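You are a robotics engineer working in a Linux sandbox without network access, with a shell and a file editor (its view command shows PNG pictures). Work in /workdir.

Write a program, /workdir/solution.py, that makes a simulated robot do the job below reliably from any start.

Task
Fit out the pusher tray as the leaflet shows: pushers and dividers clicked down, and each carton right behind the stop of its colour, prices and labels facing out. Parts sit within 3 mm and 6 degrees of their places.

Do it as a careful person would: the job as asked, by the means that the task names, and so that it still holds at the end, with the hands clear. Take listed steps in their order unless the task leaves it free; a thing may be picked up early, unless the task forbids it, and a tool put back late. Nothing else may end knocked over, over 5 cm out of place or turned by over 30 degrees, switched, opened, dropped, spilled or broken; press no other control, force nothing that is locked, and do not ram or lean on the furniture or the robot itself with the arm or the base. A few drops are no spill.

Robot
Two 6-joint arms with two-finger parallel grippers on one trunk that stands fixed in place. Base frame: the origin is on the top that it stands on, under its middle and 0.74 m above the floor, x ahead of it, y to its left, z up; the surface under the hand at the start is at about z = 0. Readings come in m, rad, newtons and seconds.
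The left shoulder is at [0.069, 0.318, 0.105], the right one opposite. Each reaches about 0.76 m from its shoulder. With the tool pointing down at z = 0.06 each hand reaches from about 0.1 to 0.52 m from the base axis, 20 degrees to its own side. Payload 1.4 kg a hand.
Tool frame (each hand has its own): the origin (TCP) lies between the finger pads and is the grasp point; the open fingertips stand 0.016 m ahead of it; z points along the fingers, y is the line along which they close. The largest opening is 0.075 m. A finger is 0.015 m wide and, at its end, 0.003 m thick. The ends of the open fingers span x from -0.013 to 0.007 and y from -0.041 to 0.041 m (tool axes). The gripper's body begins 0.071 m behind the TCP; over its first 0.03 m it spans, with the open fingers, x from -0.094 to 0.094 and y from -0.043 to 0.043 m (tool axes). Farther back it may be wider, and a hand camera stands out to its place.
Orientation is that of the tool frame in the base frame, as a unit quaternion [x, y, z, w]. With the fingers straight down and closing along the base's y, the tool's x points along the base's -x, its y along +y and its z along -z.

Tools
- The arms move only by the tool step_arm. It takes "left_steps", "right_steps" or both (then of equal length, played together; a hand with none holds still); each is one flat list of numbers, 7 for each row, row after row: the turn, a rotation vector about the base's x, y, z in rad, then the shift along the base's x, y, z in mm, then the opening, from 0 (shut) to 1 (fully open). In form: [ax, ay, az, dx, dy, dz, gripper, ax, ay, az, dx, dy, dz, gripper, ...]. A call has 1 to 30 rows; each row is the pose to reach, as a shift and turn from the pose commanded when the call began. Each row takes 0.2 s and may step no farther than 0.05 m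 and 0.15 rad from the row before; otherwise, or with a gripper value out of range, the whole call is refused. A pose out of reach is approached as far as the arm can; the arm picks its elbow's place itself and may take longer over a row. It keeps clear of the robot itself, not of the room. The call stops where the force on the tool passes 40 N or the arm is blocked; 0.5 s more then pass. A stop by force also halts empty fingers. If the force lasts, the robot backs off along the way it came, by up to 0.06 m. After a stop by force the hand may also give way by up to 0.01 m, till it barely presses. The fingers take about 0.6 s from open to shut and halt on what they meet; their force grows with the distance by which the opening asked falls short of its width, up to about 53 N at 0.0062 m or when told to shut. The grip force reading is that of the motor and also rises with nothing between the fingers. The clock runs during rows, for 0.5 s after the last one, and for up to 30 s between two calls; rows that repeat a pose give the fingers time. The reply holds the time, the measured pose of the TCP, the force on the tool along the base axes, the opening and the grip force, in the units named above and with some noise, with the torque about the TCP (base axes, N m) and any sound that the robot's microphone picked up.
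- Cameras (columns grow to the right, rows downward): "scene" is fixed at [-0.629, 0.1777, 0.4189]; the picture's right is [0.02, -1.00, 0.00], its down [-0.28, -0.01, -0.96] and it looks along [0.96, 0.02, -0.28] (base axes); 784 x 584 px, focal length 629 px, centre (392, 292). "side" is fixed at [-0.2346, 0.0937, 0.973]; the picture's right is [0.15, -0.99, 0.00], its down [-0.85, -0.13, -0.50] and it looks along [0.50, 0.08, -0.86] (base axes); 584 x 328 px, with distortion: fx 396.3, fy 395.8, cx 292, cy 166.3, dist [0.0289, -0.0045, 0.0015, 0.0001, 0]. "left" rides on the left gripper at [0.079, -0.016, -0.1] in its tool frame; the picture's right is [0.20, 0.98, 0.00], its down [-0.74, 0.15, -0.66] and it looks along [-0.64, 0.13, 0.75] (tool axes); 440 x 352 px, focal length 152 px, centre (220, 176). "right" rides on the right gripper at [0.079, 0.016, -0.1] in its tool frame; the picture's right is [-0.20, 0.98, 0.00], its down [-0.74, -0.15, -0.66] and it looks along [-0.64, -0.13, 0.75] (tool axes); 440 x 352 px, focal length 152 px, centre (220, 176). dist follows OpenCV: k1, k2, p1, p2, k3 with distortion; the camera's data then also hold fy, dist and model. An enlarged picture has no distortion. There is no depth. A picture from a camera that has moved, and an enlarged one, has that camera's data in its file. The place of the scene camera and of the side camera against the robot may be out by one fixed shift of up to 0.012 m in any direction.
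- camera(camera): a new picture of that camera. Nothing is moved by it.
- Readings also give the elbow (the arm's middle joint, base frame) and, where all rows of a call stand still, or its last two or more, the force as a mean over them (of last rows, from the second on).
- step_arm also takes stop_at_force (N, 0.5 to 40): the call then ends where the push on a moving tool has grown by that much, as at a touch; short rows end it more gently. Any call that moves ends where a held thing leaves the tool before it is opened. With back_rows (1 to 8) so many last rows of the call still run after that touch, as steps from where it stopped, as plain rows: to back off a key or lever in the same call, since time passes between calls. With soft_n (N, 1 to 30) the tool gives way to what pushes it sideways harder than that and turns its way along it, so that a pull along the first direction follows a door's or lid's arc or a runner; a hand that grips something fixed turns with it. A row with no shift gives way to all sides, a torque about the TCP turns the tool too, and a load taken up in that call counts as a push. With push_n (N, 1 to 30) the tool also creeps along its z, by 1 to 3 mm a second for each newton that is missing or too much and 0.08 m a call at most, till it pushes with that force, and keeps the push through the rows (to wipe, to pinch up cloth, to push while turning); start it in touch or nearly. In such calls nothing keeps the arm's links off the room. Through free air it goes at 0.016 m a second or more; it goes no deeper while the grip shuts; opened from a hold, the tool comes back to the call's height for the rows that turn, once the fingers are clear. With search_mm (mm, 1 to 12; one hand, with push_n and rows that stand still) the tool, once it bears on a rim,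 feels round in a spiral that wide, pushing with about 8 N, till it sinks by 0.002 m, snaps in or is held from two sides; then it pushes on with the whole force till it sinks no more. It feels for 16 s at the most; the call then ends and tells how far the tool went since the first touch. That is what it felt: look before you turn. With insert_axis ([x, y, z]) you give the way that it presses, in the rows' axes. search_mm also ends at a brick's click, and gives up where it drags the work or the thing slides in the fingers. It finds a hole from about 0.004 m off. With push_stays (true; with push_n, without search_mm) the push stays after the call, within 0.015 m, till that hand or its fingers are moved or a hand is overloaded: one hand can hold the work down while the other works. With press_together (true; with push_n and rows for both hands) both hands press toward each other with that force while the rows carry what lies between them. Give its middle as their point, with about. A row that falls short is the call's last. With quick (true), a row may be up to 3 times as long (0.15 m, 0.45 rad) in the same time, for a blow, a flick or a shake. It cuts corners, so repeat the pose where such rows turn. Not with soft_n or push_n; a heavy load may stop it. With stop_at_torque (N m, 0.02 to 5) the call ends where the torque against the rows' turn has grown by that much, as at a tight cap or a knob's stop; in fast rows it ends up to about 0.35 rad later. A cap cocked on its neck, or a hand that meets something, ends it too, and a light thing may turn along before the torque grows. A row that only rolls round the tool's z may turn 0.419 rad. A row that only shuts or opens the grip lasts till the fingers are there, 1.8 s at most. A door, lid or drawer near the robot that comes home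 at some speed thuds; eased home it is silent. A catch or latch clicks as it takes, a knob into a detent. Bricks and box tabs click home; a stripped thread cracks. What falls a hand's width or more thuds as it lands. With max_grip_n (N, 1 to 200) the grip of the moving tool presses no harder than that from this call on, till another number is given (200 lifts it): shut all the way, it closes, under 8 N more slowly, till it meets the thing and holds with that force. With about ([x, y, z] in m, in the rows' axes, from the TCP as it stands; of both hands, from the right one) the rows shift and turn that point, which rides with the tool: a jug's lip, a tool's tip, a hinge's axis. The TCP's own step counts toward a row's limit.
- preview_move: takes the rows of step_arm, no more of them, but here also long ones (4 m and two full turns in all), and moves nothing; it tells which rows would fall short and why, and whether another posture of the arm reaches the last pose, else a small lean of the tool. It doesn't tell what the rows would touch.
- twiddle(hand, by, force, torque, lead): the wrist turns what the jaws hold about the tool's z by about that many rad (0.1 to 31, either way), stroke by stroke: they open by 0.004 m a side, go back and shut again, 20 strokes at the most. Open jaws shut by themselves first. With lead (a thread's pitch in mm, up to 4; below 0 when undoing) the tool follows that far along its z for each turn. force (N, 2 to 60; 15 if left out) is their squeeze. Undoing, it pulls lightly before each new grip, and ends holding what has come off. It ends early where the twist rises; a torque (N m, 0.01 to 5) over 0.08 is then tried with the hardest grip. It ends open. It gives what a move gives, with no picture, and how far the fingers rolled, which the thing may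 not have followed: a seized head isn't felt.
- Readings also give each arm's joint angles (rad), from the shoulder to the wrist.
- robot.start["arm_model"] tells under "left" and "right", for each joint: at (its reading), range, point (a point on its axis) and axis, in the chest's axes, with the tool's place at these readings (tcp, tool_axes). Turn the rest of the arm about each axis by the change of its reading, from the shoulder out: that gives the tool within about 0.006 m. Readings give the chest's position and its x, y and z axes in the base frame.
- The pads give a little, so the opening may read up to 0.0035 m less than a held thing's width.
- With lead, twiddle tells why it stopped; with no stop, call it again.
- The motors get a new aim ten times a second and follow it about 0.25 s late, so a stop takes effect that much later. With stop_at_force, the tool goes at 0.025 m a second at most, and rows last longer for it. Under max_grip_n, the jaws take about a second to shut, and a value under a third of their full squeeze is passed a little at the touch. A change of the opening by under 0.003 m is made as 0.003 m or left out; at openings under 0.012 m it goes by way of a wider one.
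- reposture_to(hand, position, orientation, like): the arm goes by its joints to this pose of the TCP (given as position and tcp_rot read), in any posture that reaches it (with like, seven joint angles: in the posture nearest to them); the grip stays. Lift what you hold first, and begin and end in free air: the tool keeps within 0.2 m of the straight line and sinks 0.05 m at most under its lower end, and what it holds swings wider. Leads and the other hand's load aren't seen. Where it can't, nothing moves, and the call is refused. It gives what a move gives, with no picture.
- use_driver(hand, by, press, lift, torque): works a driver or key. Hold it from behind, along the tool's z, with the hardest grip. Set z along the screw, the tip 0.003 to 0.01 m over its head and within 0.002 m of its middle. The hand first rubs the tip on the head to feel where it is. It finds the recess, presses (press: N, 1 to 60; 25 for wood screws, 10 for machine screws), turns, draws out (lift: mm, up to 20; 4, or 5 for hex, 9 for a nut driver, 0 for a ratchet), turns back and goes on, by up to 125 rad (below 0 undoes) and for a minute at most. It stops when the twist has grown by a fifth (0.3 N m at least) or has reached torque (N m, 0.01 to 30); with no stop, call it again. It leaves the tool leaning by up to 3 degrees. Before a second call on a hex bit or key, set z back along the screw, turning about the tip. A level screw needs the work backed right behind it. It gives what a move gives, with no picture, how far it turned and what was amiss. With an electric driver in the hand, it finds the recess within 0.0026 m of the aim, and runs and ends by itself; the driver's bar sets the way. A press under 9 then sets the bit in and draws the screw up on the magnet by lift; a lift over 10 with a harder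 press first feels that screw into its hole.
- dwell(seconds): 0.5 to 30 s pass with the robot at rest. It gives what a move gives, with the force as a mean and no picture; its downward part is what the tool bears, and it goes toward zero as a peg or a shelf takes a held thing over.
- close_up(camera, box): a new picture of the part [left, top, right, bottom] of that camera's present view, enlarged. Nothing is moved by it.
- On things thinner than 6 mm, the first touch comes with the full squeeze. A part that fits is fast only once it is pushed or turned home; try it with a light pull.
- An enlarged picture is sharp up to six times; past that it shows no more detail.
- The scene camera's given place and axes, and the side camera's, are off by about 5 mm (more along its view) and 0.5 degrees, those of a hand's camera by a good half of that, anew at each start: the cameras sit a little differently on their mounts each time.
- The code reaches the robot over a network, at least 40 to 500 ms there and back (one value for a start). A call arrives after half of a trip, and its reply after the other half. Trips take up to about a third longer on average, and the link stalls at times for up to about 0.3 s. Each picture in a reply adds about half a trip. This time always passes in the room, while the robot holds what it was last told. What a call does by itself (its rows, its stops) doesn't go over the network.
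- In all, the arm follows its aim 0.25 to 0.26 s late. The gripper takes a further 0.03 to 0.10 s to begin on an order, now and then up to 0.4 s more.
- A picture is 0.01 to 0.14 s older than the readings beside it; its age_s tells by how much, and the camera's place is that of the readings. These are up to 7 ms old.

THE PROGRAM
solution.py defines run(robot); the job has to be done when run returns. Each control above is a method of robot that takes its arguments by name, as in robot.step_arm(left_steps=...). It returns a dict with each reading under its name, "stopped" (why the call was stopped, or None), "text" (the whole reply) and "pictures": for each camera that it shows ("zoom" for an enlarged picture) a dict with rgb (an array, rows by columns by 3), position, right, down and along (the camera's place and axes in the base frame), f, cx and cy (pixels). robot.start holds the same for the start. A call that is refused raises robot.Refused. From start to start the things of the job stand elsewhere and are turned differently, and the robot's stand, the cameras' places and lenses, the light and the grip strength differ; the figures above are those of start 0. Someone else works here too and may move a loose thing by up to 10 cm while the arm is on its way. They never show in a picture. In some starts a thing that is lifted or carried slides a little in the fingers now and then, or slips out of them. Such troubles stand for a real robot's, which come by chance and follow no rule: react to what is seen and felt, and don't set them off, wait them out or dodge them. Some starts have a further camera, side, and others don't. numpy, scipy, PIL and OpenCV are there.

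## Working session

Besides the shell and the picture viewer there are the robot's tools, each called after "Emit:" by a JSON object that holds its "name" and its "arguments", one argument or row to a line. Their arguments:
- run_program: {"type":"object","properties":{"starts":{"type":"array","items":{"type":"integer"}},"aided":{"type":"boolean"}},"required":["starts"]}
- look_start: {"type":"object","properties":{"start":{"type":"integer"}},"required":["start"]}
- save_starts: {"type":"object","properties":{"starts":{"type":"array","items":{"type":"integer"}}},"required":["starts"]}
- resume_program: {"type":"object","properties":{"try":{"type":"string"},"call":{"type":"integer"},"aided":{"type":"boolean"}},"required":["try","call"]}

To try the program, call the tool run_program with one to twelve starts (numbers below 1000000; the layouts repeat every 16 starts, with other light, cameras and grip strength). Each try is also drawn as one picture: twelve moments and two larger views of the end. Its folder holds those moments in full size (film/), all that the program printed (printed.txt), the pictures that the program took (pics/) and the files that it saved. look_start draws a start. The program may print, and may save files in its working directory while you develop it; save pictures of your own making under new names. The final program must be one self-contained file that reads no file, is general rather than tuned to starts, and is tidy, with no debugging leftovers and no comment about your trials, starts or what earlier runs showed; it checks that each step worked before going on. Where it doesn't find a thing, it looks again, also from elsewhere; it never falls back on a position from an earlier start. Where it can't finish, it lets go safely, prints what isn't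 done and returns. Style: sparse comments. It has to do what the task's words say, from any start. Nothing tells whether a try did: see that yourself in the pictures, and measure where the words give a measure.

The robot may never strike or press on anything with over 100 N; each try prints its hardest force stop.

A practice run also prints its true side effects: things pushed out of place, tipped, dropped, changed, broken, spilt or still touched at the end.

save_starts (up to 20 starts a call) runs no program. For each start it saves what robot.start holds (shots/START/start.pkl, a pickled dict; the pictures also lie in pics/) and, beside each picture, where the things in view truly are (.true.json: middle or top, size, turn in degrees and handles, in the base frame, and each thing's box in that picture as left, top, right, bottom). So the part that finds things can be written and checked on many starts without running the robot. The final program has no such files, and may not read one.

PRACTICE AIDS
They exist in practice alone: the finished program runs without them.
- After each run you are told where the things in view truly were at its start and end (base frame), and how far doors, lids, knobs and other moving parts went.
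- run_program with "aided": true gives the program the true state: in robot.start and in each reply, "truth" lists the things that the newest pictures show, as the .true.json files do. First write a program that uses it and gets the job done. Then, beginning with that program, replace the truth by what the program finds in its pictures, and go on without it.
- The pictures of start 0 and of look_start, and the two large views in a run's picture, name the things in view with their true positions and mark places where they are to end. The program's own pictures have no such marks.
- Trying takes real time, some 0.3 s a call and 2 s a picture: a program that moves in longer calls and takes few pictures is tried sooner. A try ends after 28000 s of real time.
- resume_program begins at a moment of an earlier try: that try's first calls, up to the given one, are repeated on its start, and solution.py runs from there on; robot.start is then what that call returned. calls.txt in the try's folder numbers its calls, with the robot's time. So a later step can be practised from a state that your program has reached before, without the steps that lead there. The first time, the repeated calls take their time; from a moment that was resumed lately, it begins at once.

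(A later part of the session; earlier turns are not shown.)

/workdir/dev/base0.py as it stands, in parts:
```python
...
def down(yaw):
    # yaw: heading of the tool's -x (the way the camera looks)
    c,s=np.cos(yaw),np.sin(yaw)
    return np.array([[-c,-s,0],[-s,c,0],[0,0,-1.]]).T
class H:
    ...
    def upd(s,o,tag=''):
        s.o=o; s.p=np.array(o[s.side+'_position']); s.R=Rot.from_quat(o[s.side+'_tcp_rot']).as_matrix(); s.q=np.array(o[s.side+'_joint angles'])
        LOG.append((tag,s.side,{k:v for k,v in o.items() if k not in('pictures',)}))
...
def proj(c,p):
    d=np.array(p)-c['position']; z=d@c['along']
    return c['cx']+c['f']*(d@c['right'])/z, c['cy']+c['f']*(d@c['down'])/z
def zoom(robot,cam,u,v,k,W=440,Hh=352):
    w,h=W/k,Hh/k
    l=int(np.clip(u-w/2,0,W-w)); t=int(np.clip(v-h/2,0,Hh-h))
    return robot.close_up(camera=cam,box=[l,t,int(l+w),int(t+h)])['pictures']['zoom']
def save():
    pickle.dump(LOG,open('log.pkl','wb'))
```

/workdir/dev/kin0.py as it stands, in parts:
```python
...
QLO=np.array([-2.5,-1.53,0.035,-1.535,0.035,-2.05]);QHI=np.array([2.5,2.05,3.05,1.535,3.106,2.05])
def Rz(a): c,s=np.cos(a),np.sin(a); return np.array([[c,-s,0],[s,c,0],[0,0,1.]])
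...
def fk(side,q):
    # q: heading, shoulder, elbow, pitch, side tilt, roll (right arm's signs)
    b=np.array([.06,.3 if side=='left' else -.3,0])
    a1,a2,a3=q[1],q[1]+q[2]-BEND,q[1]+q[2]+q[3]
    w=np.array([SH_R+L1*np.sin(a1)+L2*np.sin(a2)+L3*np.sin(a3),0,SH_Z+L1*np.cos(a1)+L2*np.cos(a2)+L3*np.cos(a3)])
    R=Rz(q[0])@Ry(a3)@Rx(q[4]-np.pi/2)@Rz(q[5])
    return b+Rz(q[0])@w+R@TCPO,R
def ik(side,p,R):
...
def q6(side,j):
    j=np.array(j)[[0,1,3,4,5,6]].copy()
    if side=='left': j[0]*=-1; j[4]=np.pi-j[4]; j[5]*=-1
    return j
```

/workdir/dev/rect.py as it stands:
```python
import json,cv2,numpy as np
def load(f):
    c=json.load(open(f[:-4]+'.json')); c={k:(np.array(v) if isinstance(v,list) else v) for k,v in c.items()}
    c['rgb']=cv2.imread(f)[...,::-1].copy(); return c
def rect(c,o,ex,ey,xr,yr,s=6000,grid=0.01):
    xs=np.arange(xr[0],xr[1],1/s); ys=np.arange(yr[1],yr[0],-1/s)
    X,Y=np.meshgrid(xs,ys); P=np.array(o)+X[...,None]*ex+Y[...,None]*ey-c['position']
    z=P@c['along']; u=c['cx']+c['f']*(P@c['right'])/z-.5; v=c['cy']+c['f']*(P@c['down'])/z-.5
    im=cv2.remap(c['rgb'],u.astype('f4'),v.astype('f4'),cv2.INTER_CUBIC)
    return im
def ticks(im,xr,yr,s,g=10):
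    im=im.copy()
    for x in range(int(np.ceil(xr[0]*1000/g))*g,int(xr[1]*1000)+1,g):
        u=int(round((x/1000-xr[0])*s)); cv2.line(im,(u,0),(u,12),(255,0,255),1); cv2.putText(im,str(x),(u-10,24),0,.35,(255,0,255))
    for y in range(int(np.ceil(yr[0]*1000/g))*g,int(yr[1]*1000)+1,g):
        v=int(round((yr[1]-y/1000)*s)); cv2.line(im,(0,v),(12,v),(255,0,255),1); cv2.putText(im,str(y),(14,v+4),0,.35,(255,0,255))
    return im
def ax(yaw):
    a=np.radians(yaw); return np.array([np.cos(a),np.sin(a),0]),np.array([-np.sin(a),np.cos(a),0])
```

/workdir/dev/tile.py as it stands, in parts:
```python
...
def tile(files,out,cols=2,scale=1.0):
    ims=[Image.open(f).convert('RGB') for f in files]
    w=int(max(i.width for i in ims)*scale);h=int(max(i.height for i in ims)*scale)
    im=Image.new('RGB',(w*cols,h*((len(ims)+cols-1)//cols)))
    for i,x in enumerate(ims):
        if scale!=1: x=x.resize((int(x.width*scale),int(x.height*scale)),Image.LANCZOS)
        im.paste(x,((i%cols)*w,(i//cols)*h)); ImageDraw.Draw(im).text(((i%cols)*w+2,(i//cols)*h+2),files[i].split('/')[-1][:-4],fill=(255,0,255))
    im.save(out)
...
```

```bash
cd /workdir; cat >> dev/kin0.py <<'EOF'
def camof(side,p,R):
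    sg=-1 if side=='left' else 1
    al=np.array([-.643,-.133*sg,.754]); ri=np.array([-.203*sg,.979,0]); dn=np.cross(al,ri)
    return dict(position=p+R@[.079,.016*sg,-.101],along=R@al,right=R@ri,down=R@dn,f=152.2,cx=220,cy=176)
class A(H):
    def __init__(s,robot,side):
        H.__init__(s,robot,side); s.cp,s.cR=s.p.copy(),s.R.copy()
    def rep(s,p,R,**k):
        o=H.rep(s,p,R,**k); s.cp,s.cR=np.array(p,float),R; return o
    def rows(s,poses,**k):
        for i in range(0,len(poses),30):
            ch=poses[i:i+30]; rows=[]
            for p,R in ch: rows+=list(Rot.from_matrix(R@s.cR.T).as_rotvec())+list(1000*(p-s.cp))+[s.g]
            o=s.r.step_arm(**{s.side+'_steps':[float(x) for x in rows]},**k); s.cp,s.cR=ch[-1]; s.upd(o,('cmd',s.cp,s.cR,k))
            if o['stopped']: print('STOP',o['stopped']); break
        return o
    def jpath(s,q):
        q0=ik(s.side,s.cp,s.cR)
        if q0 is None: q0=q6(s.side,s.q)
        n=2
        while True:
            P=[fk(s.side,q0+(q-q0)*i/n) for i in range(n+1)]
            if all(np.linalg.norm(a[0]-b[0])<.04 and Rot.from_matrix(a[1]@b[1].T).magnitude()<.13 for a,b in zip(P,P[1:])): return P[1:]
            n+=1
    def line(s,p,R=None,step=.03,hold=0,**k):
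        R=s.cR if R is None else R; p=np.array(p,float); w=Rot.from_matrix(R@s.cR.T).as_rotvec()
        n=int(max(1,np.ceil(np.linalg.norm(p-s.cp)/step),np.ceil(np.linalg.norm(w)/.12)))
        return s.rows([(s.cp+(p-s.cp)*i/n,Rot.from_rotvec(w*i/n).as_matrix()@s.cR) for i in list(range(1,n+1))+[n]*hold],**k)
EOF
cat dev/base0.py dev/kin0.py > solution.py; cat >> solution.py <<'EOF'
def run(robot):
    tr=[t for t in robot.start['truth'] if t['name']=='shelf tray'][0]
    c0=np.array(tr['centre']); Rt=Rz(np.radians(tr['yaw']))
    corners=[c0+Rt@[x,y,0] for x in(-.106,.106) for y in(-.096,.096)]
    rng=np.random.default_rng(1); data=[]
    arms={s:A(robot,s) for s in('left','right')}
    for side,N in(('left',26),('right',14)):
        a=arms[side]; a.rep(a.p+[0,0,.03],a.R)
        n=0
        while n<N:
            q=np.array([rng.uniform(-1.5,1.5),rng.uniform(-.6,1.3),rng.uniform(.3,2.3),0,np.pi/2+rng.uniform(-.5,.5),rng.uniform(-1.9,1.9)])
            q[3]=np.pi-rng.uniform(-.2,.7)-q[1]-q[2]
            if np.any(q<QLO+.05) or np.any(q>QHI-.05): continue
            p,R=fk(side,q); c=camof(side,p,R)
            uv=np.array([proj(c,x) for x in corners])
            if min((x-c['position'])@c['along'] for x in corners)<.05 or uv[:,0].min()<15 or uv[:,0].max()>425 or uv[:,1].min()<12 or uv[:,1].max()>200: continue
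            if np.linalg.norm(c['position']-c0)>.4: continue
            P=a.jpath(q)
            def ok(p,R):
                pts=[p,p+R@[.09,0,-.1],p+R@[-.09,.05,-.07],p+R@[-.09,-.05,-.07]]
                return all(x[2]>.125 and (Rt.T@(x-c0))[1]<.2 and np.hypot(*x[:2])>.17 and np.hypot(x[0]-.06,abs(x[1])-.3)>.1 for x in pts)
            if not all(ok(*x) for x in P[len(P)//4:]): continue
            o=a.rows(P+[P[-1]]*2)
            if o['stopped']: a.rep(a.p+[0,0,.01],a.R); continue
            o=robot.camera(camera=side); c=o['pictures'][side]
            uv=np.array([proj(c,x) for x in corners]); lo,hi=uv.min(0)-15,uv.max(0)+15
            k=min(6,440/(hi-lo)[0],352/(hi-lo)[1])
            z=zoom(robot,side,*(lo+hi)/2,max(k,1.05))
            data.append(dict(side=side,qc=q,o={k:v for k,v in o.items() if k not in('pictures','truth')},wide=c,zoom=z)); n+=1
        q=np.array([.9 if side=='left' else 0,.1,1.5,1.45,np.pi/2,0]); a.rows(a.jpath(q))
    pickle.dump(dict(tray=tr,data=data),open('cal.pkl','wb')); save()
    a=arms['right']
    for yaw in(0,np.pi/2):
        a.rep([.33,-.33,.15],down(yaw)); robot.dwell(seconds=.6)
        c=robot.camera(camera='scene')['pictures']['scene']; u,v=proj(c,a.p+[0,0,.06])
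        zoom(robot,'scene',u,v,1.8,784,584); print(a.p,a.R)
EOF
```

```text
(no output)
```

Emit:
{"name": "run_program", "arguments": {
  "starts": [7],
  "aided": true
}}

```text
start 7: the program ran to its end; ended at 137 s after 133 calls; force stops 0; side effects: none; picture: runs/005_start7/film.png
truly, at the start (base frame, m): shelf tray middle [0.342, 0.104, 0.013], turned -93.0 degrees; red lane stop middle [0.18, 0.291, 0.034], turned -104.0 degrees; hot spice carton middle [0.239, -0.256, 0.048], turned -114.0 degrees; green lane stop middle [0.217, 0.442, 0.034], turned -104.0 degrees; stew spice carton middle [0.158, 0.014, 0.048], turned -125.0 degrees; blue lane stop middle [0.198, 0.366, 0.034], turned -104.0 degrees; fish spice carton middle [0.227, -0.147, 0.048], turned 7.0 degrees; pusher track middle [0.441, -0.056, 0.017], turned -83.0 degrees; pusher track middle [0.427, -0.143, 0.017], turned -80.0 degrees; pusher track middle [0.36, -0.262, 0.017], turned -50.0 degrees; shelf divider middle [0.363, 0.258, 0.026], turned -89.0 degrees; shelf divider middle [0.39, 0.312, 0.026], turned -91.0 degrees; shelf divider middle [0.479, 0.358, 0.026], turned -84.0 degrees; shelf divider middle [0.409, 0.436, 0.026], turned -77.0 degrees; pusher paddle middle [0.391, -0.236, 0.033], slid to 0.0002 (shut 0.0, open 0.114); pusher paddle middle [0.467, -0.135, 0.033], slid to 0.0002 (shut 0.0, open 0.114)
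truly, at the end (base frame, m): shelf tray middle [0.342, 0.104, 0.013], turned -93.0 degrees; red lane stop middle [0.18, 0.291, 0.034], turned -104.0 degrees; hot spice carton middle [0.239, -0.256, 0.048], turned -114.0 degrees; green lane stop middle [0.217, 0.442, 0.034], turned -104.0 degrees; stew spice carton middle [0.158, 0.014, 0.048], turned -125.0 degrees; blue lane stop middle [0.198, 0.366, 0.034], turned -104.0 degrees; fish spice carton middle [0.227, -0.147, 0.048], turned 7.0 degrees; pusher track middle [0.441, -0.056, 0.017], turned -83.0 degrees; pusher track middle [0.427, -0.143, 0.017], turned -80.0 degrees; pusher track middle [0.36, -0.262, 0.017], turned -50.0 degrees; shelf divider middle [0.363, 0.258, 0.026], turned -89.0 degrees; shelf divider middle [0.39, 0.312, 0.026], turned -91.0 degrees; shelf divider middle [0.479, 0.358, 0.026], turned -84.0 degrees; shelf divider middle [0.409, 0.436, 0.026], turned -77.0 degrees; pusher paddle middle [0.391, -0.236, 0.033], slid to 0.0002 (shut 0.0, open 0.114); stop holder middle [0.198, 0.366, 0.012], turned -104.0 degrees
truly, parts that move: pusher paddle slides from 0 (shut) to 114 (open) mm: 0.2 at the start, 0.2 to 0.2 on the way, 0.2 at the end
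[ 0.3312 -0.3291  0.1554] [[-0.99955011  0.0240662   0.01789969]
 [ 0.02392223  0.99968008 -0.00821402]
 [-0.01809164 -0.00778212 -0.99980605]]
[ 0.3269 -0.3322  0.149 ] [[-0.08890897 -0.99580765 -0.02150153]
 [-0.99600757  0.08905891 -0.00611759]
 [ 0.00800685  0.02087178 -0.9997501 ]]
```

```bash
cd /workdir; python3 - <<'EOF'
import sys; sys.path.insert(0,'dev')
from rect import *
import pickle,glob
D=pickle.load(open('runs/005_start7/cal.pkl','rb'))['data']
ims=[D[i]['zoom']['rgb'] for i in (0,1,2,3,30,31)]
top=np.vstack([np.hstack(ims[:3]),np.hstack(ims[3:])])
f=sorted(glob.glob('runs/005_start7/pics/*zoom.png'))[-2:]
c=load(f[0]); a=ticks(rect(c,[.3312,-.3291,.1554],np.array([-1.,0,0]),np.array([0,0,1.]),(-.12,.1),(-.03,.19),3000),(-.12,.1),(-.03,.19),3000,20)
c=load(f[1]); b=ticks(rect(c,[.3269,-.3322,.149],np.array([-1.,0,0]),np.array([0,0,1.]),(-.11,.11),(-.03,.19),3000),(-.11,.11),(-.03,.19),3000,20)
bot=np.hstack([a,b])[:,:1320]
bot=(255*(bot/255.)**.6).astype('u1')
cv2.imwrite('v/a.png',np.vstack([top,bot])[...,::-1])
EOF
```

```text
(no output)
```

View /workdir/v/a.png

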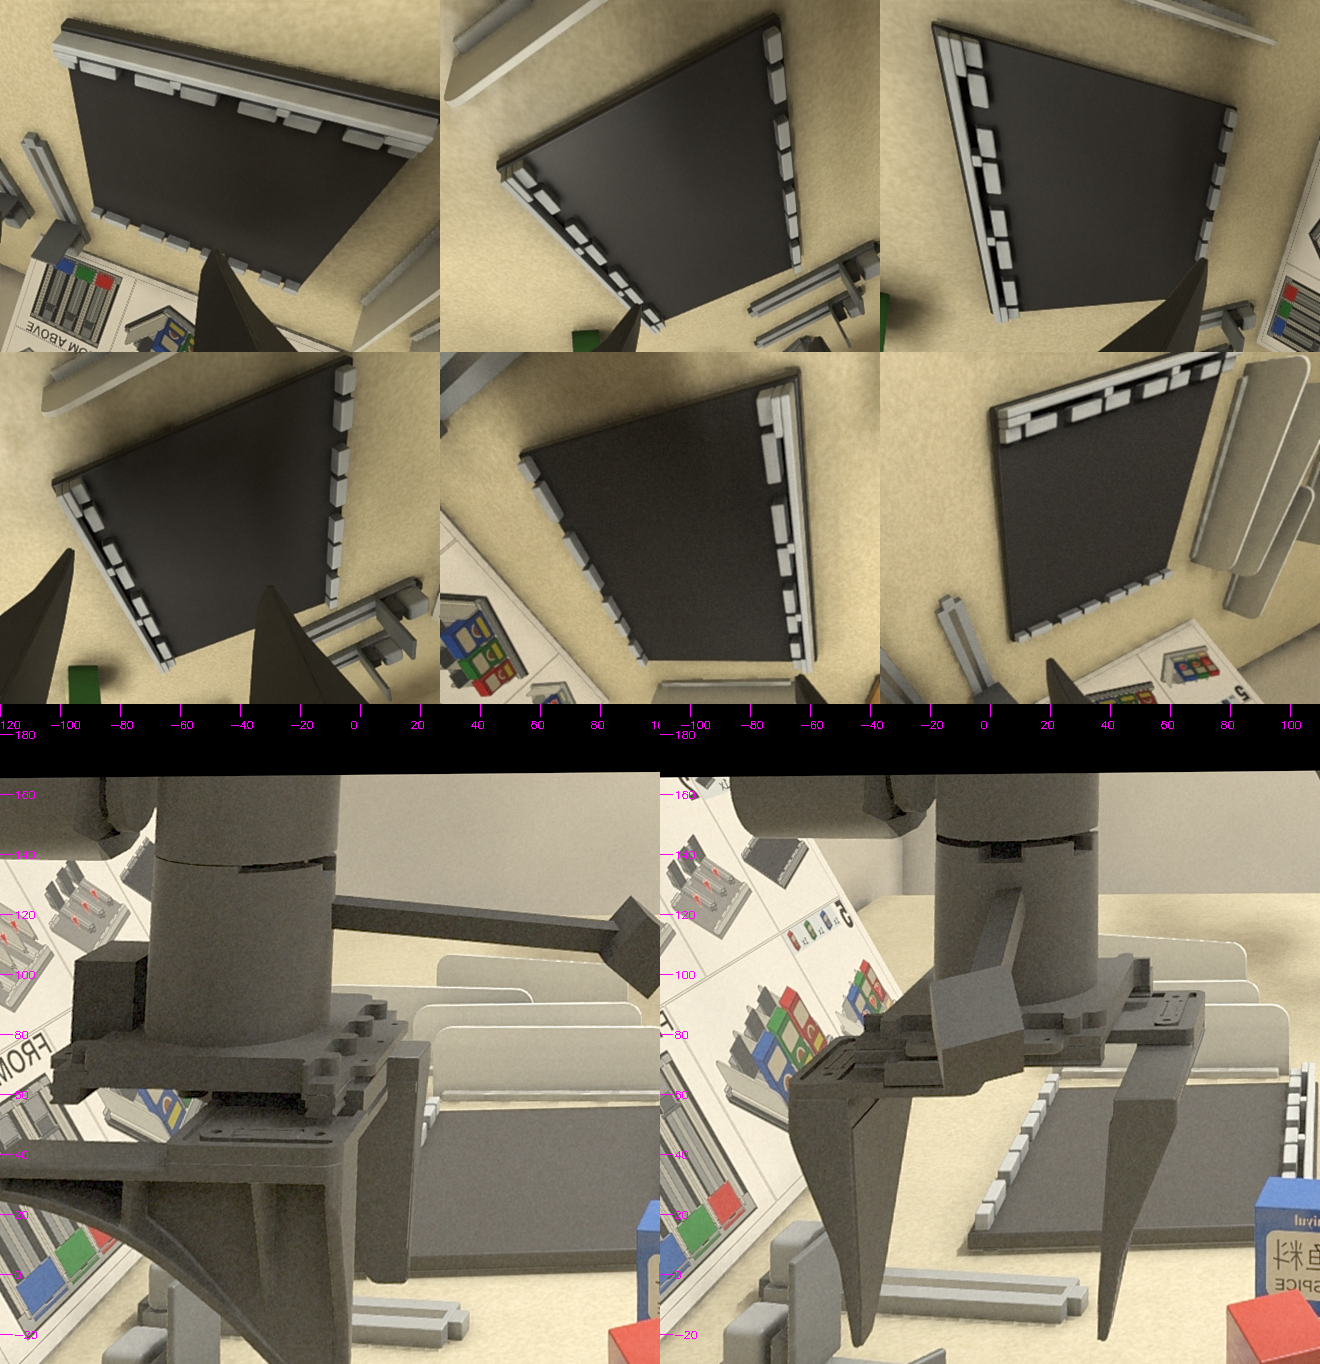

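```bash
mkdir -p /workdir/src; cd /workdir; cat > src/00_head.py <<'EOF'
"""Fits out the pusher tray: pushers, dividers, lane stops, then cartons."""
import itertools

import cv2
import numpy as np
from scipy.spatial.transform import Rotation

PI = np.pi
MM = 0.001
DEG = PI / 180
UP = np.array([0.0, 0.0, 1.0])


class Trouble(Exception):
    """A step did not work out; the caller may look again and retry."""


# ---------------------------------------------------------------- frames

def rotm(w):
    return cv2.Rodrigues(np.asarray(w, float))[0]


def rotv(R):
    return Rotation.from_matrix(R).as_rotvec()


def frame(p=(0, 0, 0), R=None):
    T = np.eye(4)
    T[:3, 3] = p
    if R is not None:
        T[:3, :3] = R
    return T


def shift(x=0.0, y=0.0, z=0.0):
    return frame((x, y, z))


def turn(x=0.0, y=0.0, z=0.0):
    return frame(R=rotm((x, y, z)))


def flat(x, y, yaw, z=0.0):
    return frame((x, y, z), rotm((0, 0, yaw)))


def inv(T):
    return frame(-T[:3, :3].T @ T[:3, 3], T[:3, :3].T)


def place(T, P):
    return np.asarray(P) @ T[:3, :3].T + T[:3, 3]


def nudge(d):
    return frame(d[:3], rotm(d[3:]))


def offset(A, B):
    """Shift and turn that lead from A to B, in A's axes."""
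    D = inv(A) @ B
    return np.r_[D[:3, 3], rotv(D[:3, :3])]


def apart(A, B):
    d = offset(A, B)
    return np.linalg.norm(d[:3]), np.linalg.norm(d[3:])


def blend(A, B, t):
    w = rotv(B[:3, :3] @ A[:3, :3].T)
    return frame(A[:3, 3] + t * (B[:3, 3] - A[:3, 3]), rotm(t * w) @ A[:3, :3])


def yaw_of(T):
    return np.arctan2(-T[0, 1], T[1, 1])


def wrap(a, period=2 * PI):
    return (a + period / 2) % period - period / 2


def unit(v):
    return v / (np.linalg.norm(v, axis=-1, keepdims=True) + 1e-12)


EOF
cat > dev/vis0.py <<'EOF'
TABLE_RGB = (205, 185, 135)

class Shape:
    """Boxes with rounded edges (mm: x0, x1, y0, y1, z0, z1, radius, colour), and printed lines."""
    def __init__(self, boxes, lines=()):
        b = np.array([x[:7] for x in boxes], float) * MM
        self.lo, self.hi = b[:, 0:6:2], b[:, 1:6:2]
        self.rgb = np.array([x[7] for x in boxes], float)
        rows, eye = [], np.eye(3)
        for k,(lo, hi, r) in enumerate(zip(self.lo, self.hi, b[:, 6])):
            mid, half = (lo + hi) / 2, (hi - lo) / 2 - r
            for i in range(3):
                j, l = (i + 1) % 3, (i + 2) % 3
                for s, t in itertools.product((-1, 1), repeat=2):
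                    c = mid + s * half[j] * eye[j] + t * half[l] * eye[l]
                    rows.append(np.r_[c - half[i] * eye[i], c + half[i] * eye[i], s * eye[j], t * eye[l], r])
        self.edges = np.array(rows)

def cast(bodies, origin, rays):
    """Nearest hit along each ray: distance, colour and how far the face looks up."""
    with np.errstate(divide='ignore'):
        depth = np.where(rays[:, 2] < 0, -origin[2] / rays[:, 2], 9.0)
    rgb, up = np.tile(np.array(TABLE_RGB, float), (len(rays), 1)), np.ones(len(rays))
    for T, shape in bodies:
        o, d = place(inv(T), origin), rays @ T[:3, :3]
        r = 1 / np.where(np.abs(d) < 1e-9, 1e-9, d)
        a, b = (shape.lo[None] - o) * r[:, None], (shape.hi[None] - o) * r[:, None]
        near3 = np.minimum(a, b)
        near, far = near3.max(2), np.maximum(a, b).min(2)
        near = np.where((near < far) & (near > 0), near, np.inf)
        k = near.argmin(1); i = np.arange(len(rays))
        hit = near[i, k] < depth
        axis = near3[i, k].argmax(1)
        depth[hit], rgb[hit] = near[i, k][hit], shape.rgb[k][hit]
        up[hit] = (-np.sign(d[i, axis]) * T[2, axis])[hit]
    return depth, rgb, up

def samples(shape, eye, step):
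    e = shape.edges
    p0, p1, n1, n2, r = e[:, 0:3], e[:, 3:6], e[:, 6:9], e[:, 9:12], e[:, 12]
    a0, a1 = unit(p0 - eye), unit(p1 - eye)
    n = np.clip(np.round(np.linalg.norm(a0 - a1, axis=1) / step), 1, 60).astype(int)
    k = np.repeat(np.arange(len(e)), n)
    t = (np.arange(len(k)) - np.repeat(np.cumsum(n) - n, n) + .5) / n[k]
    return k, t

def points(shape, eye, k, t):
    e = shape.edges[k]
    p0, p1, n1, n2, r = e[:, 0:3], e[:, 3:6], e[:, 6:9], e[:, 9:12], e[:, 12]
    P = p0 + t[:, None] * (p1 - p0)
    v = unit(eye - P)
    a, b = (v * n1).sum(1), (v * n2).sum(1)
    crease = (a > 0) & (b > 0)
    m = unit(np.where(crease[:, None], n1 + n2, np.abs(b)[:, None] * n1 + np.abs(a)[:, None] * n2))
    return P + r[:, None] * m, unit(p1 - p0), (a > 0) | (b > 0), crease

def cam_T(c):
    R = np.array([c['right'], c['down'], c['along']], float).T
    return frame(c['position'], Rotation.from_matrix(R).as_matrix())

def pix(c, X):
    return np.stack([c['cx'] + c['f'] * X[..., 0] / X[..., 2], c['cy'] + c['f'] * X[..., 1] / X[..., 2]], -1)

def prep(c):
    if 'log' not in c:
        c['log'] = np.log(cv2.GaussianBlur(c['rgb'].astype('f4'), (0, 0), .7) + 12)
    return c['log']

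def match(c, C, T, shape, reach, scene, sp=7):
    """c picture, C camera pose, T body pose -> matched samples."""
    eye = place(inv(T), C[:3, 3])
    k, t = samples(shape, eye, sp / c['f'])
    P, D, ok, crease = points(shape, eye, k, t)
    M = inv(C) @ T
    X = place(M, P); ok &= X[:, 2] > .02
    X[:, 2] = np.maximum(X[:, 2], .01)
    uv = pix(c, X); h, w = c['rgb'].shape[:2]
    ok &= (uv[:, 0] > 3) & (uv[:, 0] < w - 3) & (uv[:, 1] > 3) & (uv[:, 1] < h - 3)
    k, t, P, D, X, uv, crease = (x[ok] for x in (k, t, P, D, X, uv, crease))
    if not len(k): return None
    tan = unit(pix(c, X + 1e-4 * D @ M[:3, :3].T) - uv); nor = tan[:, ::-1] * (1, -1)
    dist = np.linalg.norm(X, axis=1)
    ppm = np.linalg.norm(pix(c, X + 1e-4 * unit(np.cross(X, D @ M[:3, :3].T))) - uv, axis=1) / 1e-4
    side = []
    for s in (0, -1, 1):
        q = uv + s * nor * np.maximum(1.5, .0012 * ppm)[:, None]
        rays = unit(np.c_[(q - (c['cx'], c['cy'])) / c['f'], np.ones(len(q))]) @ C[:3, :3].T
        depth, rgb, up = cast(scene, C[:3, 3], rays)
        side.append((depth, np.log(rgb * (.62 + .38 * up[:, None]) + 12)))
    want = side[2][1] - side[1][1]
    ok = (side[0][0] > dist - .003) & (np.linalg.norm(want, axis=1) > .1)
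    k, t, P, uv, tan, nor, want, ppm, crease = (x[ok] for x in (k, t, P, uv, tan, nor, want, ppm, crease))
    if not len(k): return None
    R = int(np.ceil(reach * 2.5)) + 2
    s = np.arange(-R, R + 1.0); prof = 0
    for o in (-2, 0, 2):
        q = (uv[:, None] + s[None, :, None] * nor[:, None] + o * tan[:, None] - .5).astype('f4')
        prof = prof + cv2.remap(prep(c), q[..., 0], q[..., 1], cv2.INTER_LINEAR, borderMode=cv2.BORDER_REPLICATE) / 3
    lin = np.exp(prof); g = (lin[:, 2:] - lin[:, :-2]); base = cv2.blur(lin.reshape(len(k), -1, 3), (7, 1))[:, 1:-1]
    gl = g.mean(2); wl = want.mean(1)
    gl = np.where(np.abs(wl)[:, None] > .3, gl * np.sign(wl)[:, None], np.abs(gl))
    sc = gl / base.mean(2); s = s[1:-1]
    peak = np.zeros_like(sc, bool); peak[:, 1:-1] = (gl[:, 1:-1] >= gl[:, :-2]) & (gl[:, 1:-1] > gl[:, 2:])
    val = np.where(peak, np.clip(sc, 0, .5), 0) * np.exp(-.5 * (s / reach) ** 2)
    j = np.clip(val.argmax(1), 1, len(s) - 2); i = np.arange(len(j))
    a, b, cc = gl[i, j - 1], gl[i, j], gl[i, j + 1]
    d = s[j] + np.clip(.5 * (a - cc) / np.minimum(a - 2 * b + cc, -1e-9), -.5, .5)
    wgt = np.clip((sc[i, j] - .03) / .15, 0, 1) * peak[i, j] * np.where(crease, .5, 1)
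    return dict(k=k, t=t, P=P, nor=nor, uv=uv, to=uv + d[:, None] * nor, w=wgt, d=d, ppm=ppm, crease=crease)

def fit_cam(pics, C, T, shape, scene, reaches):
    for reach in reaches:
        ms = [(c, match(c, C, T, shape, max(1.2, reach * c['f']), scene)) for c in pics]
        for _ in range(3):
            H, g = np.eye(6) * 1e2, np.zeros(6)
            for c, m in ms:
                if m is None: continue
                X = place(inv(C) @ T, m['P']); r = ((m['to'] - pix(c, X)) * m['nor']).sum(1)
                n = m['nor']; z = X[:, 2]
                G = np.c_[n[:, 0] / z, n[:, 1] / z, -(n[:, 0] * X[:, 0] + n[:, 1] * X[:, 1]) / z ** 2] * c['f']
                J = -np.c_[G, np.cross(X, G)]
                sd = np.maximum(np.hypot(.4, .0002 * m['ppm']), .4 * reach * c['f'])
                w = m['w'] / sd ** 2 / (1 + (r / sd) ** 2)
                H += (J * w[:, None]).T @ J; g += J.T @ (w * r)
            C = C @ nudge(np.linalg.solve(H, g))
    return C, ms

def draw(c, m, k=2):
    im = cv2.resize(c['rgb'], None, fx=k, fy=k, interpolation=cv2.INTER_CUBIC)
    if m is not None:
        for u, d, w in zip(m['uv'], m['d'], m['w']):
            cv2.circle(im, tuple(np.round((u * k - .5) * 8).astype(int)), 8, (0, 255, 0) if abs(d) < 1 and w > 0 else (255, 0, 0), -1, cv2.LINE_AA, 3)
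    return im

G, K = (165, 165, 160), (50, 48, 46)
TP = dict(zb=10, zt=20, zw=26, zs=24, yi=80.5, yo=88.5, ysi=88.5, ys=93.5, yw=98.5, yf=102, yr=90.5, xo=104, xb=106, nd=4, np_=13, sep=7, r=1, rb=2, z0=1, rw=1)
DIV_X, LANE_X = (-91.5, -38.5, 22.5, 91.5), (-65, -8, 57)
def tray_shape(p):
    cuts = sorted([(x, p['nd']) for x in DIV_X] + [(x, p['np_']) for x in LANE_X])
    xs = [-p['xo']] + [x + s * w / 2 for x, w in cuts for s in (-1, 1)] + [p['xo']]
    b = [(-p['xb'], p['xb'], -p['yf'], p['yr'], p['z0'], p['zb'], p['rb'], K), (-p['xo'], p['xo'], -p['yw'], -p['ys'], p['zb'], p['zw'], p['rw'], G)]
    for x0, x1 in zip(xs[::2], xs[1::2]):
        b += [(x0, x1, p['yi'], p['yo'], p['zb'], p['zt'], p['r'], G), (x0, x1, -p['yo'], -p['yi'], p['zb'], p['zt'], p['r'], G)]
    for i, x in enumerate(DIV_X):
        b.append((-p['xo'] if i == 0 else x - p['sep'] / 2, p['xo'] if i == 3 else x + p['sep'] / 2, -p['ys'], -p['ysi'], p['zb'], p['zs'], p['rw'], G))
    return Shape(b)
EOF
cat > dev/t1.py <<'EOF'
exec(open('src/00_head.py').read()+open('dev/vis0.py').read())
import pickle,time
D=pickle.load(open('runs/005_start7/cal.pkl','rb')); tr=D['tray']; D=D['data']
T=flat(*tr['centre'][:2],tr['yaw']*DEG)@shift(y=.006); sh=tray_shape(TP)
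ims=[]
t=time.time()
for i,d in enumerate(D):
    C0=cam_T(d['wide'])
    C,ms=fit_cam([d['wide']],C0,T,sh,[(T,sh)],[.08,.06,.04,.03,.02,.015,.01])
    C,ms=fit_cam([d['zoom']],C,T,sh,[(T,sh)],[.01,.006,.004,.002,.002])
    m=ms[0][1]; d['C']=C
    print(i,d['side'],np.round(1000*(C[:3,3]-C0[:3,3]),1),np.round(rotv(C[:3,:3]@C0[:3,:3].T)/DEG,2),len(m['d']),np.round(np.mean((abs(m['d'])<1)&(m['w']>0)),2))
    if i in(0,1,2,31): ims.append(draw(d['zoom'],m,1.7))
print(time.time()-t)
cv2.imwrite('v/a.png',np.vstack([np.hstack(ims[:2]),np.hstack(ims[2:])])[...,::-1])
pickle.dump([d['C'] for d in D],open('dev/C7.pkl','wb'))
EOF
python3 dev/t1.py
```

```text
0 left [-6.2 -5.3 -4.8] [-0.21 -5.16 -1.8 ] 370 0.59
1 left [ 1.3 -7.3  7.6] [ 0.74 -4.75 -2.85] 315 0.58
2 left [-5.5 -6.4  3.4] [ 0.64 -3.21 -2.33] 339 0.76
3 left [-3.6 -9.   5.9] [ 0.24 -4.25 -2.82] 360 0.61
4 left [-3.1 -5.8  7.7] [-0.17 -4.25 -2.43] 337 0.82
5 left [-6.7 -8.8  5.9] [-0.74 -3.79 -2.44] 333 0.71
6 left [-10.4  -8.4  11.1] [ 0.17 -4.52 -1.82] 326 0.57
7 left [-13.   -5.8   1.1] [ 1.81 -5.07 -1.99] 339 0.62
8 left [-5.4 -4.7  3.8] [ 0.54 -2.77 -1.86] 346 0.72
9 left [ 8.5 -1.6 -0. ] [-0.79 -0.28 -3.32] 438 0.53
10 left [-7.3 -6.   0.3] [ 0.29 -3.08 -2.19] 343 0.66
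11 left [-6.3 -5.3 -0.3] [ 0.87 -4.26 -2.54] 369 0.73
12 left [11.5  3.1 93.7] [ 0.37  6.27 -1.19] 365 0.38
13 left [-12.6 -11.4  40.5] [ 1.15 -0.9  -0.98] 354 0.38
14 left [-3.  -5.2 -3.2] [-0.   -3.34 -2.9 ] 412 0.67
15 left [-2.2 -3.5  3.6] [ 0.81 -3.89 -2.88] 425 0.63
16 left [-3.8 -1.2  4.4] [ 1.47 -3.24 -2.22] 335 0.49
17 left [ 3.2 31.4  9.4] [-5.81 -1.22 -3.82] 371 0.48
18 left [-3.7  4.9 -0.7] [ 2.84 -4.04 -2.32] 297 0.59
19 left [ 0.4 -0.6 -0.6] [ 0.72 -5.01 -2.6 ] 306 0.74
20 left [ 0.2 -3.5 -1.7] [-0.64 -4.2  -2.82] 394 0.67
21 left [-2.3 -4.   5.7] [-0.12 -4.09 -2.18] 370 0.57
22 left [-0.1 -0.8 -0.7] [ 1.23 -4.95 -2.78] 313 0.82
23 left [-1.2 -3.2  2.8] [ 1.18 -3.07 -2.57] 343 0.66
24 left [-4.4 -6.6  0.8] [-0.1  -4.69 -1.79] 346 0.59
25 left [ 4.2 -2.9  2.9] [ 1.47 -3.44 -2.91] 326 0.37
26 right [-6.7  6.  -3.1] [-0.31 -1.62 -1.57] 339 0.47
27 right [-3.2  7.7 -5.8] [-0.63 -1.85 -1.14] 352 0.61
28 right [ 23.9  11.6 -13.2] [-0.65  3.23  1.53] 331 0.37
29 right [-4.9  8.2 -1.2] [-0.54 -1.41 -1.66] 414 0.51
30 right [-4.9  3.8 -5.2] [ 0.49 -1.37 -1.5 ] 412 0.68
31 right [-1.6  7.3 -6.3] [-1.51 -1.32 -1.28] 289 0.64
32 right [-7.1  4.1 -3.9] [-0.79 -1.87 -1.65] 334 0.72
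33 right [-3.7  5.6 -3. ] [-0.96 -1.21 -1.37] 271 0.7
34 right [-1.5  7.5 -5.6] [-1.21 -1.03 -1.43] 309 0.66
35 right [-4.4  1.1 -2.3] [-0.7  -0.65 -1.8 ] 324 0.66
36 right [-3.   6.1 -5.2] [-0.76 -1.24 -1.67] 382 0.67
37 right [-4.8  4.3 -2.2] [-0.7  -0.9  -1.27] 342 0.63
38 right [-4.4  6.7 -7.2] [ 0.38 -1.99 -1.42] 410 0.67
39 right [-1.4  6.  -6.7] [-0.19 -1.65 -1.31] 412 0.61
2.261758804321289
```

View /workdir/v/a.png

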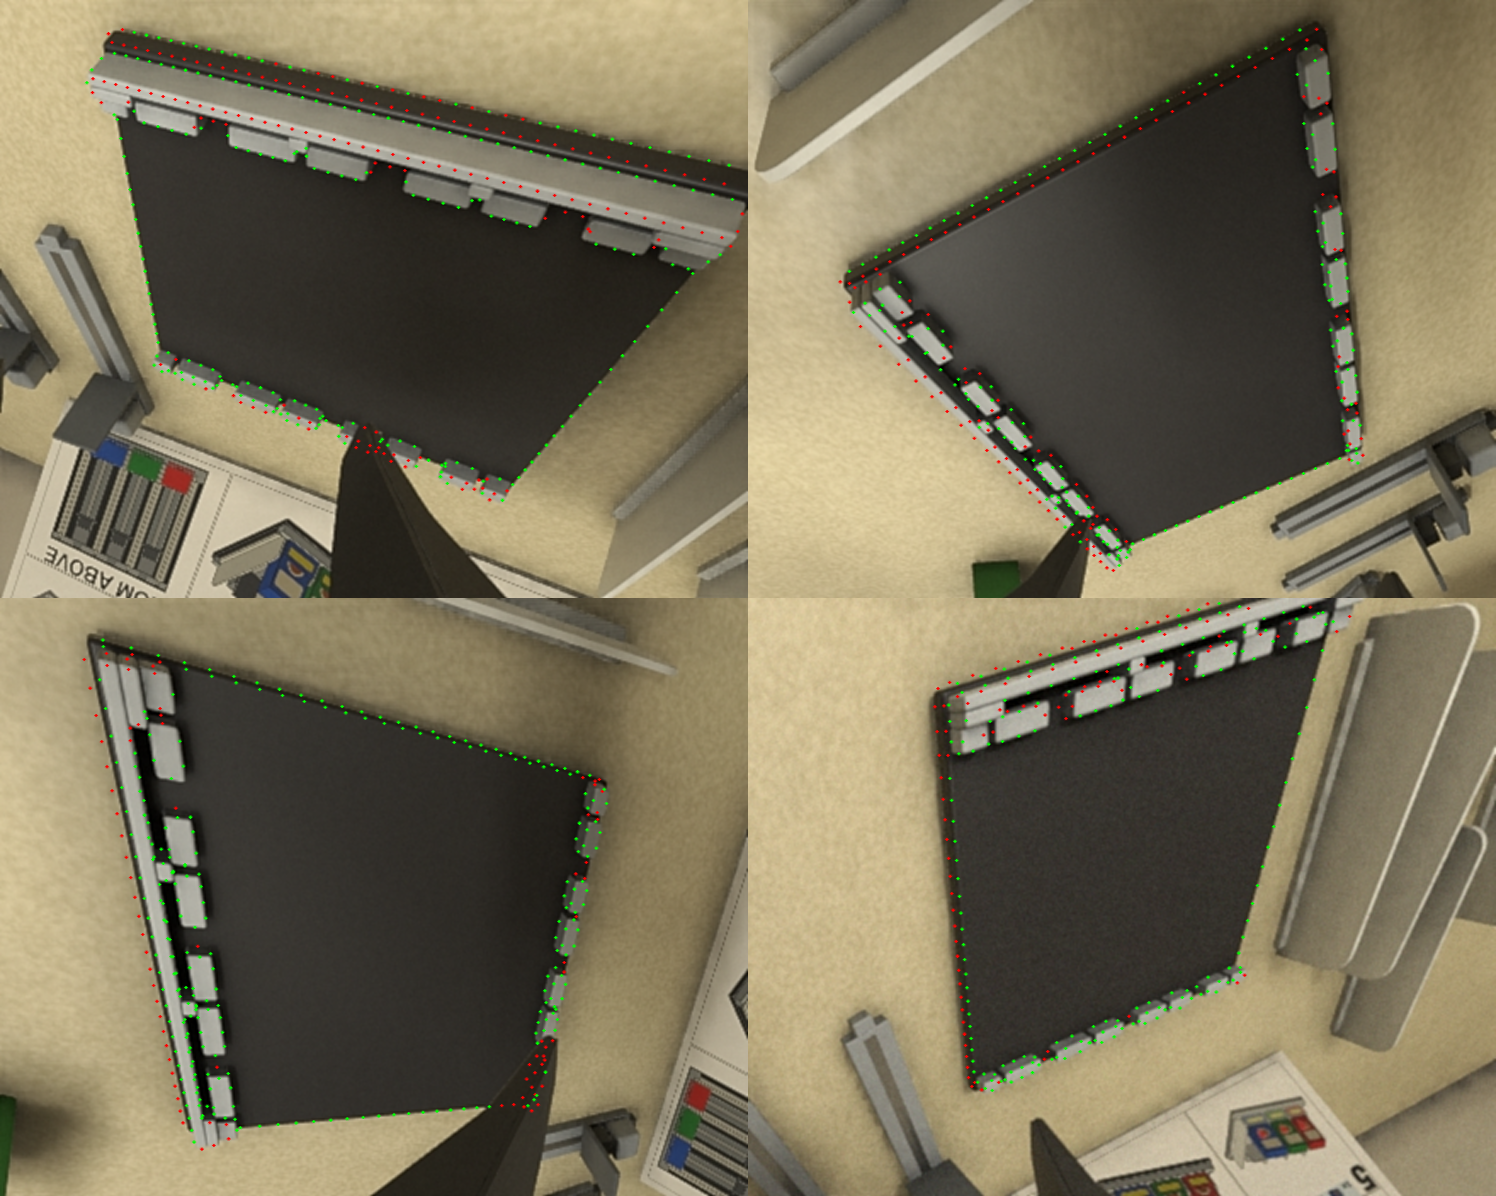

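```bash
cd /workdir; cat > dev/dims.py <<'EOF'
def fit_dims(items, make, P, free, reaches, verbose=True):
    # items: dict(pics=[..], C, T, scene=[others])
    P=dict(P)
    for reach in reaches:
        sh=make(P); shs=[make({**P,n:P[n]+.05}) for n in free]
        ms=[[(c,match(c,it['C'],it['T'],sh,max(1.2,reach*MM*c['f']/np.linalg.norm(it['C'][:3,3]-it['T'][:3,3])),[(it['T'],sh)]+it.get('scene',[]))) for c in it['pics']] for it in items]
        nf=len(free); N=nf+6*len(items); H=np.eye(N)*1e2; H[:nf,:nf]=np.eye(nf)*.5; g=np.zeros(N); rr=[]
        for ii,(it,mm) in enumerate(zip(items,ms)):
            idx=np.r_[:nf,nf+6*ii:nf+6*ii+6]; M=inv(it['C'])@it['T']; eye=inv(M)[:3,3]
            if 'C0' in it:
                W=np.diag(1/np.array([.01]*3+[.02]*3)**2); H[np.ix_(idx[nf:],idx[nf:])]+=W; g[idx[nf:]]+=W@offset(it['C'],it['C0'])
            for c,m in mm:
                if m is None: continue
                X=place(M,m['P']); n=m['nor']; z=X[:,2]; r=((m['to']-pix(c,X))*n).sum(1)
                G=np.c_[n[:,0]/z,n[:,1]/z,-(n[:,0]*X[:,0]+n[:,1]*X[:,1])/z**2]*c['f']
                Jp=np.array([((place(M,points(s,eye,m['k'],m['t'])[0])-X)*G).sum(1)/.05 for s in shs]).T
                J=np.c_[Jp,-G,-np.cross(X,G)]
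                sd=np.maximum(np.hypot(.4,.00015*m['ppm']),.4*reach*MM*m['ppm'])
                w=m['w']/sd**2/(1+(r/sd)**2)
                H[np.ix_(idx,idx)]+=(J*w[:,None]).T@J; g[idx]+=J.T@(w*r); rr+=list((r/m['ppm']/MM)[m['w']>.2])
        d=np.linalg.solve(H,g)*1.3
        for i,n in enumerate(free): P[n]+=d[i]
        for ii,it in enumerate(items): it['C']=it['C']@nudge(d[nf+6*ii:nf+6*ii+6])
    sd=np.sqrt(np.diag(np.linalg.inv(H)))
    if verbose: print('med',np.median(np.abs(rr)),{n:(round(float(P[n]),2),round(float(sd[i]),2)) for i,n in enumerate(free)})
    return P,ms
EOF
cat > dev/t2.py <<'EOF'
exec(open('src/00_head.py').read()+open('dev/vis0.py').read()+open('dev/dims.py').read())
import pickle,time,sys; sys.path.insert(0,'dev')
from rect import load
D=pickle.load(open('runs/005_start7/cal.pkl','rb')); tr=D['tray']; D=D['data']; Cs=pickle.load(open('dev/C7.pkl','rb'))
T=flat(*tr['centre'][:2],tr['yaw']*DEG)@shift(y=.006)
items=[dict(pics=[d['zoom']],C=C,T=T) for i,(d,C) in enumerate(zip(D,Cs)) if i not in(9,12,13,17,18,25,28,16)]
TP.update(zb=12,zt=22,zw=26,zs=26,yw=98,yf=101.5,z0=1)
sh=tray_shape(TP)
for fs,(x,y,a) in ((['runs/004_start15/pics/%03d_zoom.png'%i for i in range(4,9)],(.226,.307,-93)),(['runs/003_start13/pics/%03d_zoom.png'%i for i in(1,4,7)],(.276,.3,-95)),(['runs/003_start7/pics/%03d_zoom.png'%i for i in(1,7)],(.342,.104,-93))):
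    pics=[load(f) for f in fs]; T=flat(x,y,a*DEG)@shift(y=.006); C=cam_T(pics[0])
    best=None
    for dx,dy in itertools.product(np.arange(-.02,.021,.004),repeat=2):
        C1=C@shift(dx,dy); m=match(pics[0],C1,T,sh,5,[(T,sh)]); s=(m['w']*np.exp(-(m['d']/5)**2)).sum()
        if best is None or s>best[0]: best=(s,C1)
    C1,_=fit_cam(pics,best[1],T,sh,[(T,sh)],[.003,.002,.001,.001])
    items.append(dict(pics=pics,C=C1,T=T,C0=C))
free=[k for k in TP if k not in('xb',)]
P,ms=fit_dims(items,tray_shape,TP,free,[2,2,2,1.5,1.5,1.5,1,1,1,1,.7,.7,.7,.5,.5,.5,.5,.5])
P,ms=fit_dims(items[-3:],tray_shape,P,free,[.7,.7,.5,.5,.5,.5,.5,.3,.3,.3])
a=draw(*ms[0][2],1);b=draw(*ms[1][0],1);c=draw(*ms[2][1],1);d=draw(*ms[1][2],1)
cv2.imwrite('v/a.png',np.vstack([np.hstack([a,b]),np.hstack([c,d])])[...,::-1])
EOF
python3 dev/t2.py
```

```text
med 0.1408303765828372 {'zb': (11.93, 0.63), 'zt': (21.24, 0.63), 'zw': (24.73, 0.63), 'zs': (25.03, 0.63), 'yi': (80.66, 0.03), 'yo': (88.74, 0.03), 'ysi': (88.66, 0.04), 'ys': (93.56, 0.03), 'yw': (98.22, 0.03), 'yf': (100.3, 0.02), 'yr': (92.21, 0.04), 'xo': (105.34, 0.03), 'nd': (3.83, 0.04), 'np_': (13.06, 0.05), 'sep': (7.27, 0.07), 'r': (0.88, 0.06), 'rb': (1.08, 0.07), 'z0': (-0.1, 0.63), 'rw': (0.11, 0.05)}
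med 0.06708508084506894 {'zb': (11.13, 0.63), 'zt': (21.17, 0.63), 'zw': (23.95, 0.63), 'zs': (25.05, 0.63), 'yi': (80.66, 0.05), 'yo': (89.34, 0.05), 'ysi': (89.17, 0.07), 'ys': (93.73, 0.05), 'yw': (98.38, 0.05), 'yf': (100.01, 0.04), 'yr': (92.08, 0.06), 'xo': (105.69, 0.05), 'nd': (3.35, 0.07), 'np_': (12.51, 0.07), 'sep': (6.92, 0.1), 'r': (2.3, 0.11), 'rb': (-1.19, 0.12), 'z0': (-1.32, 0.63), 'rw': (-0.03, 0.1)}
```

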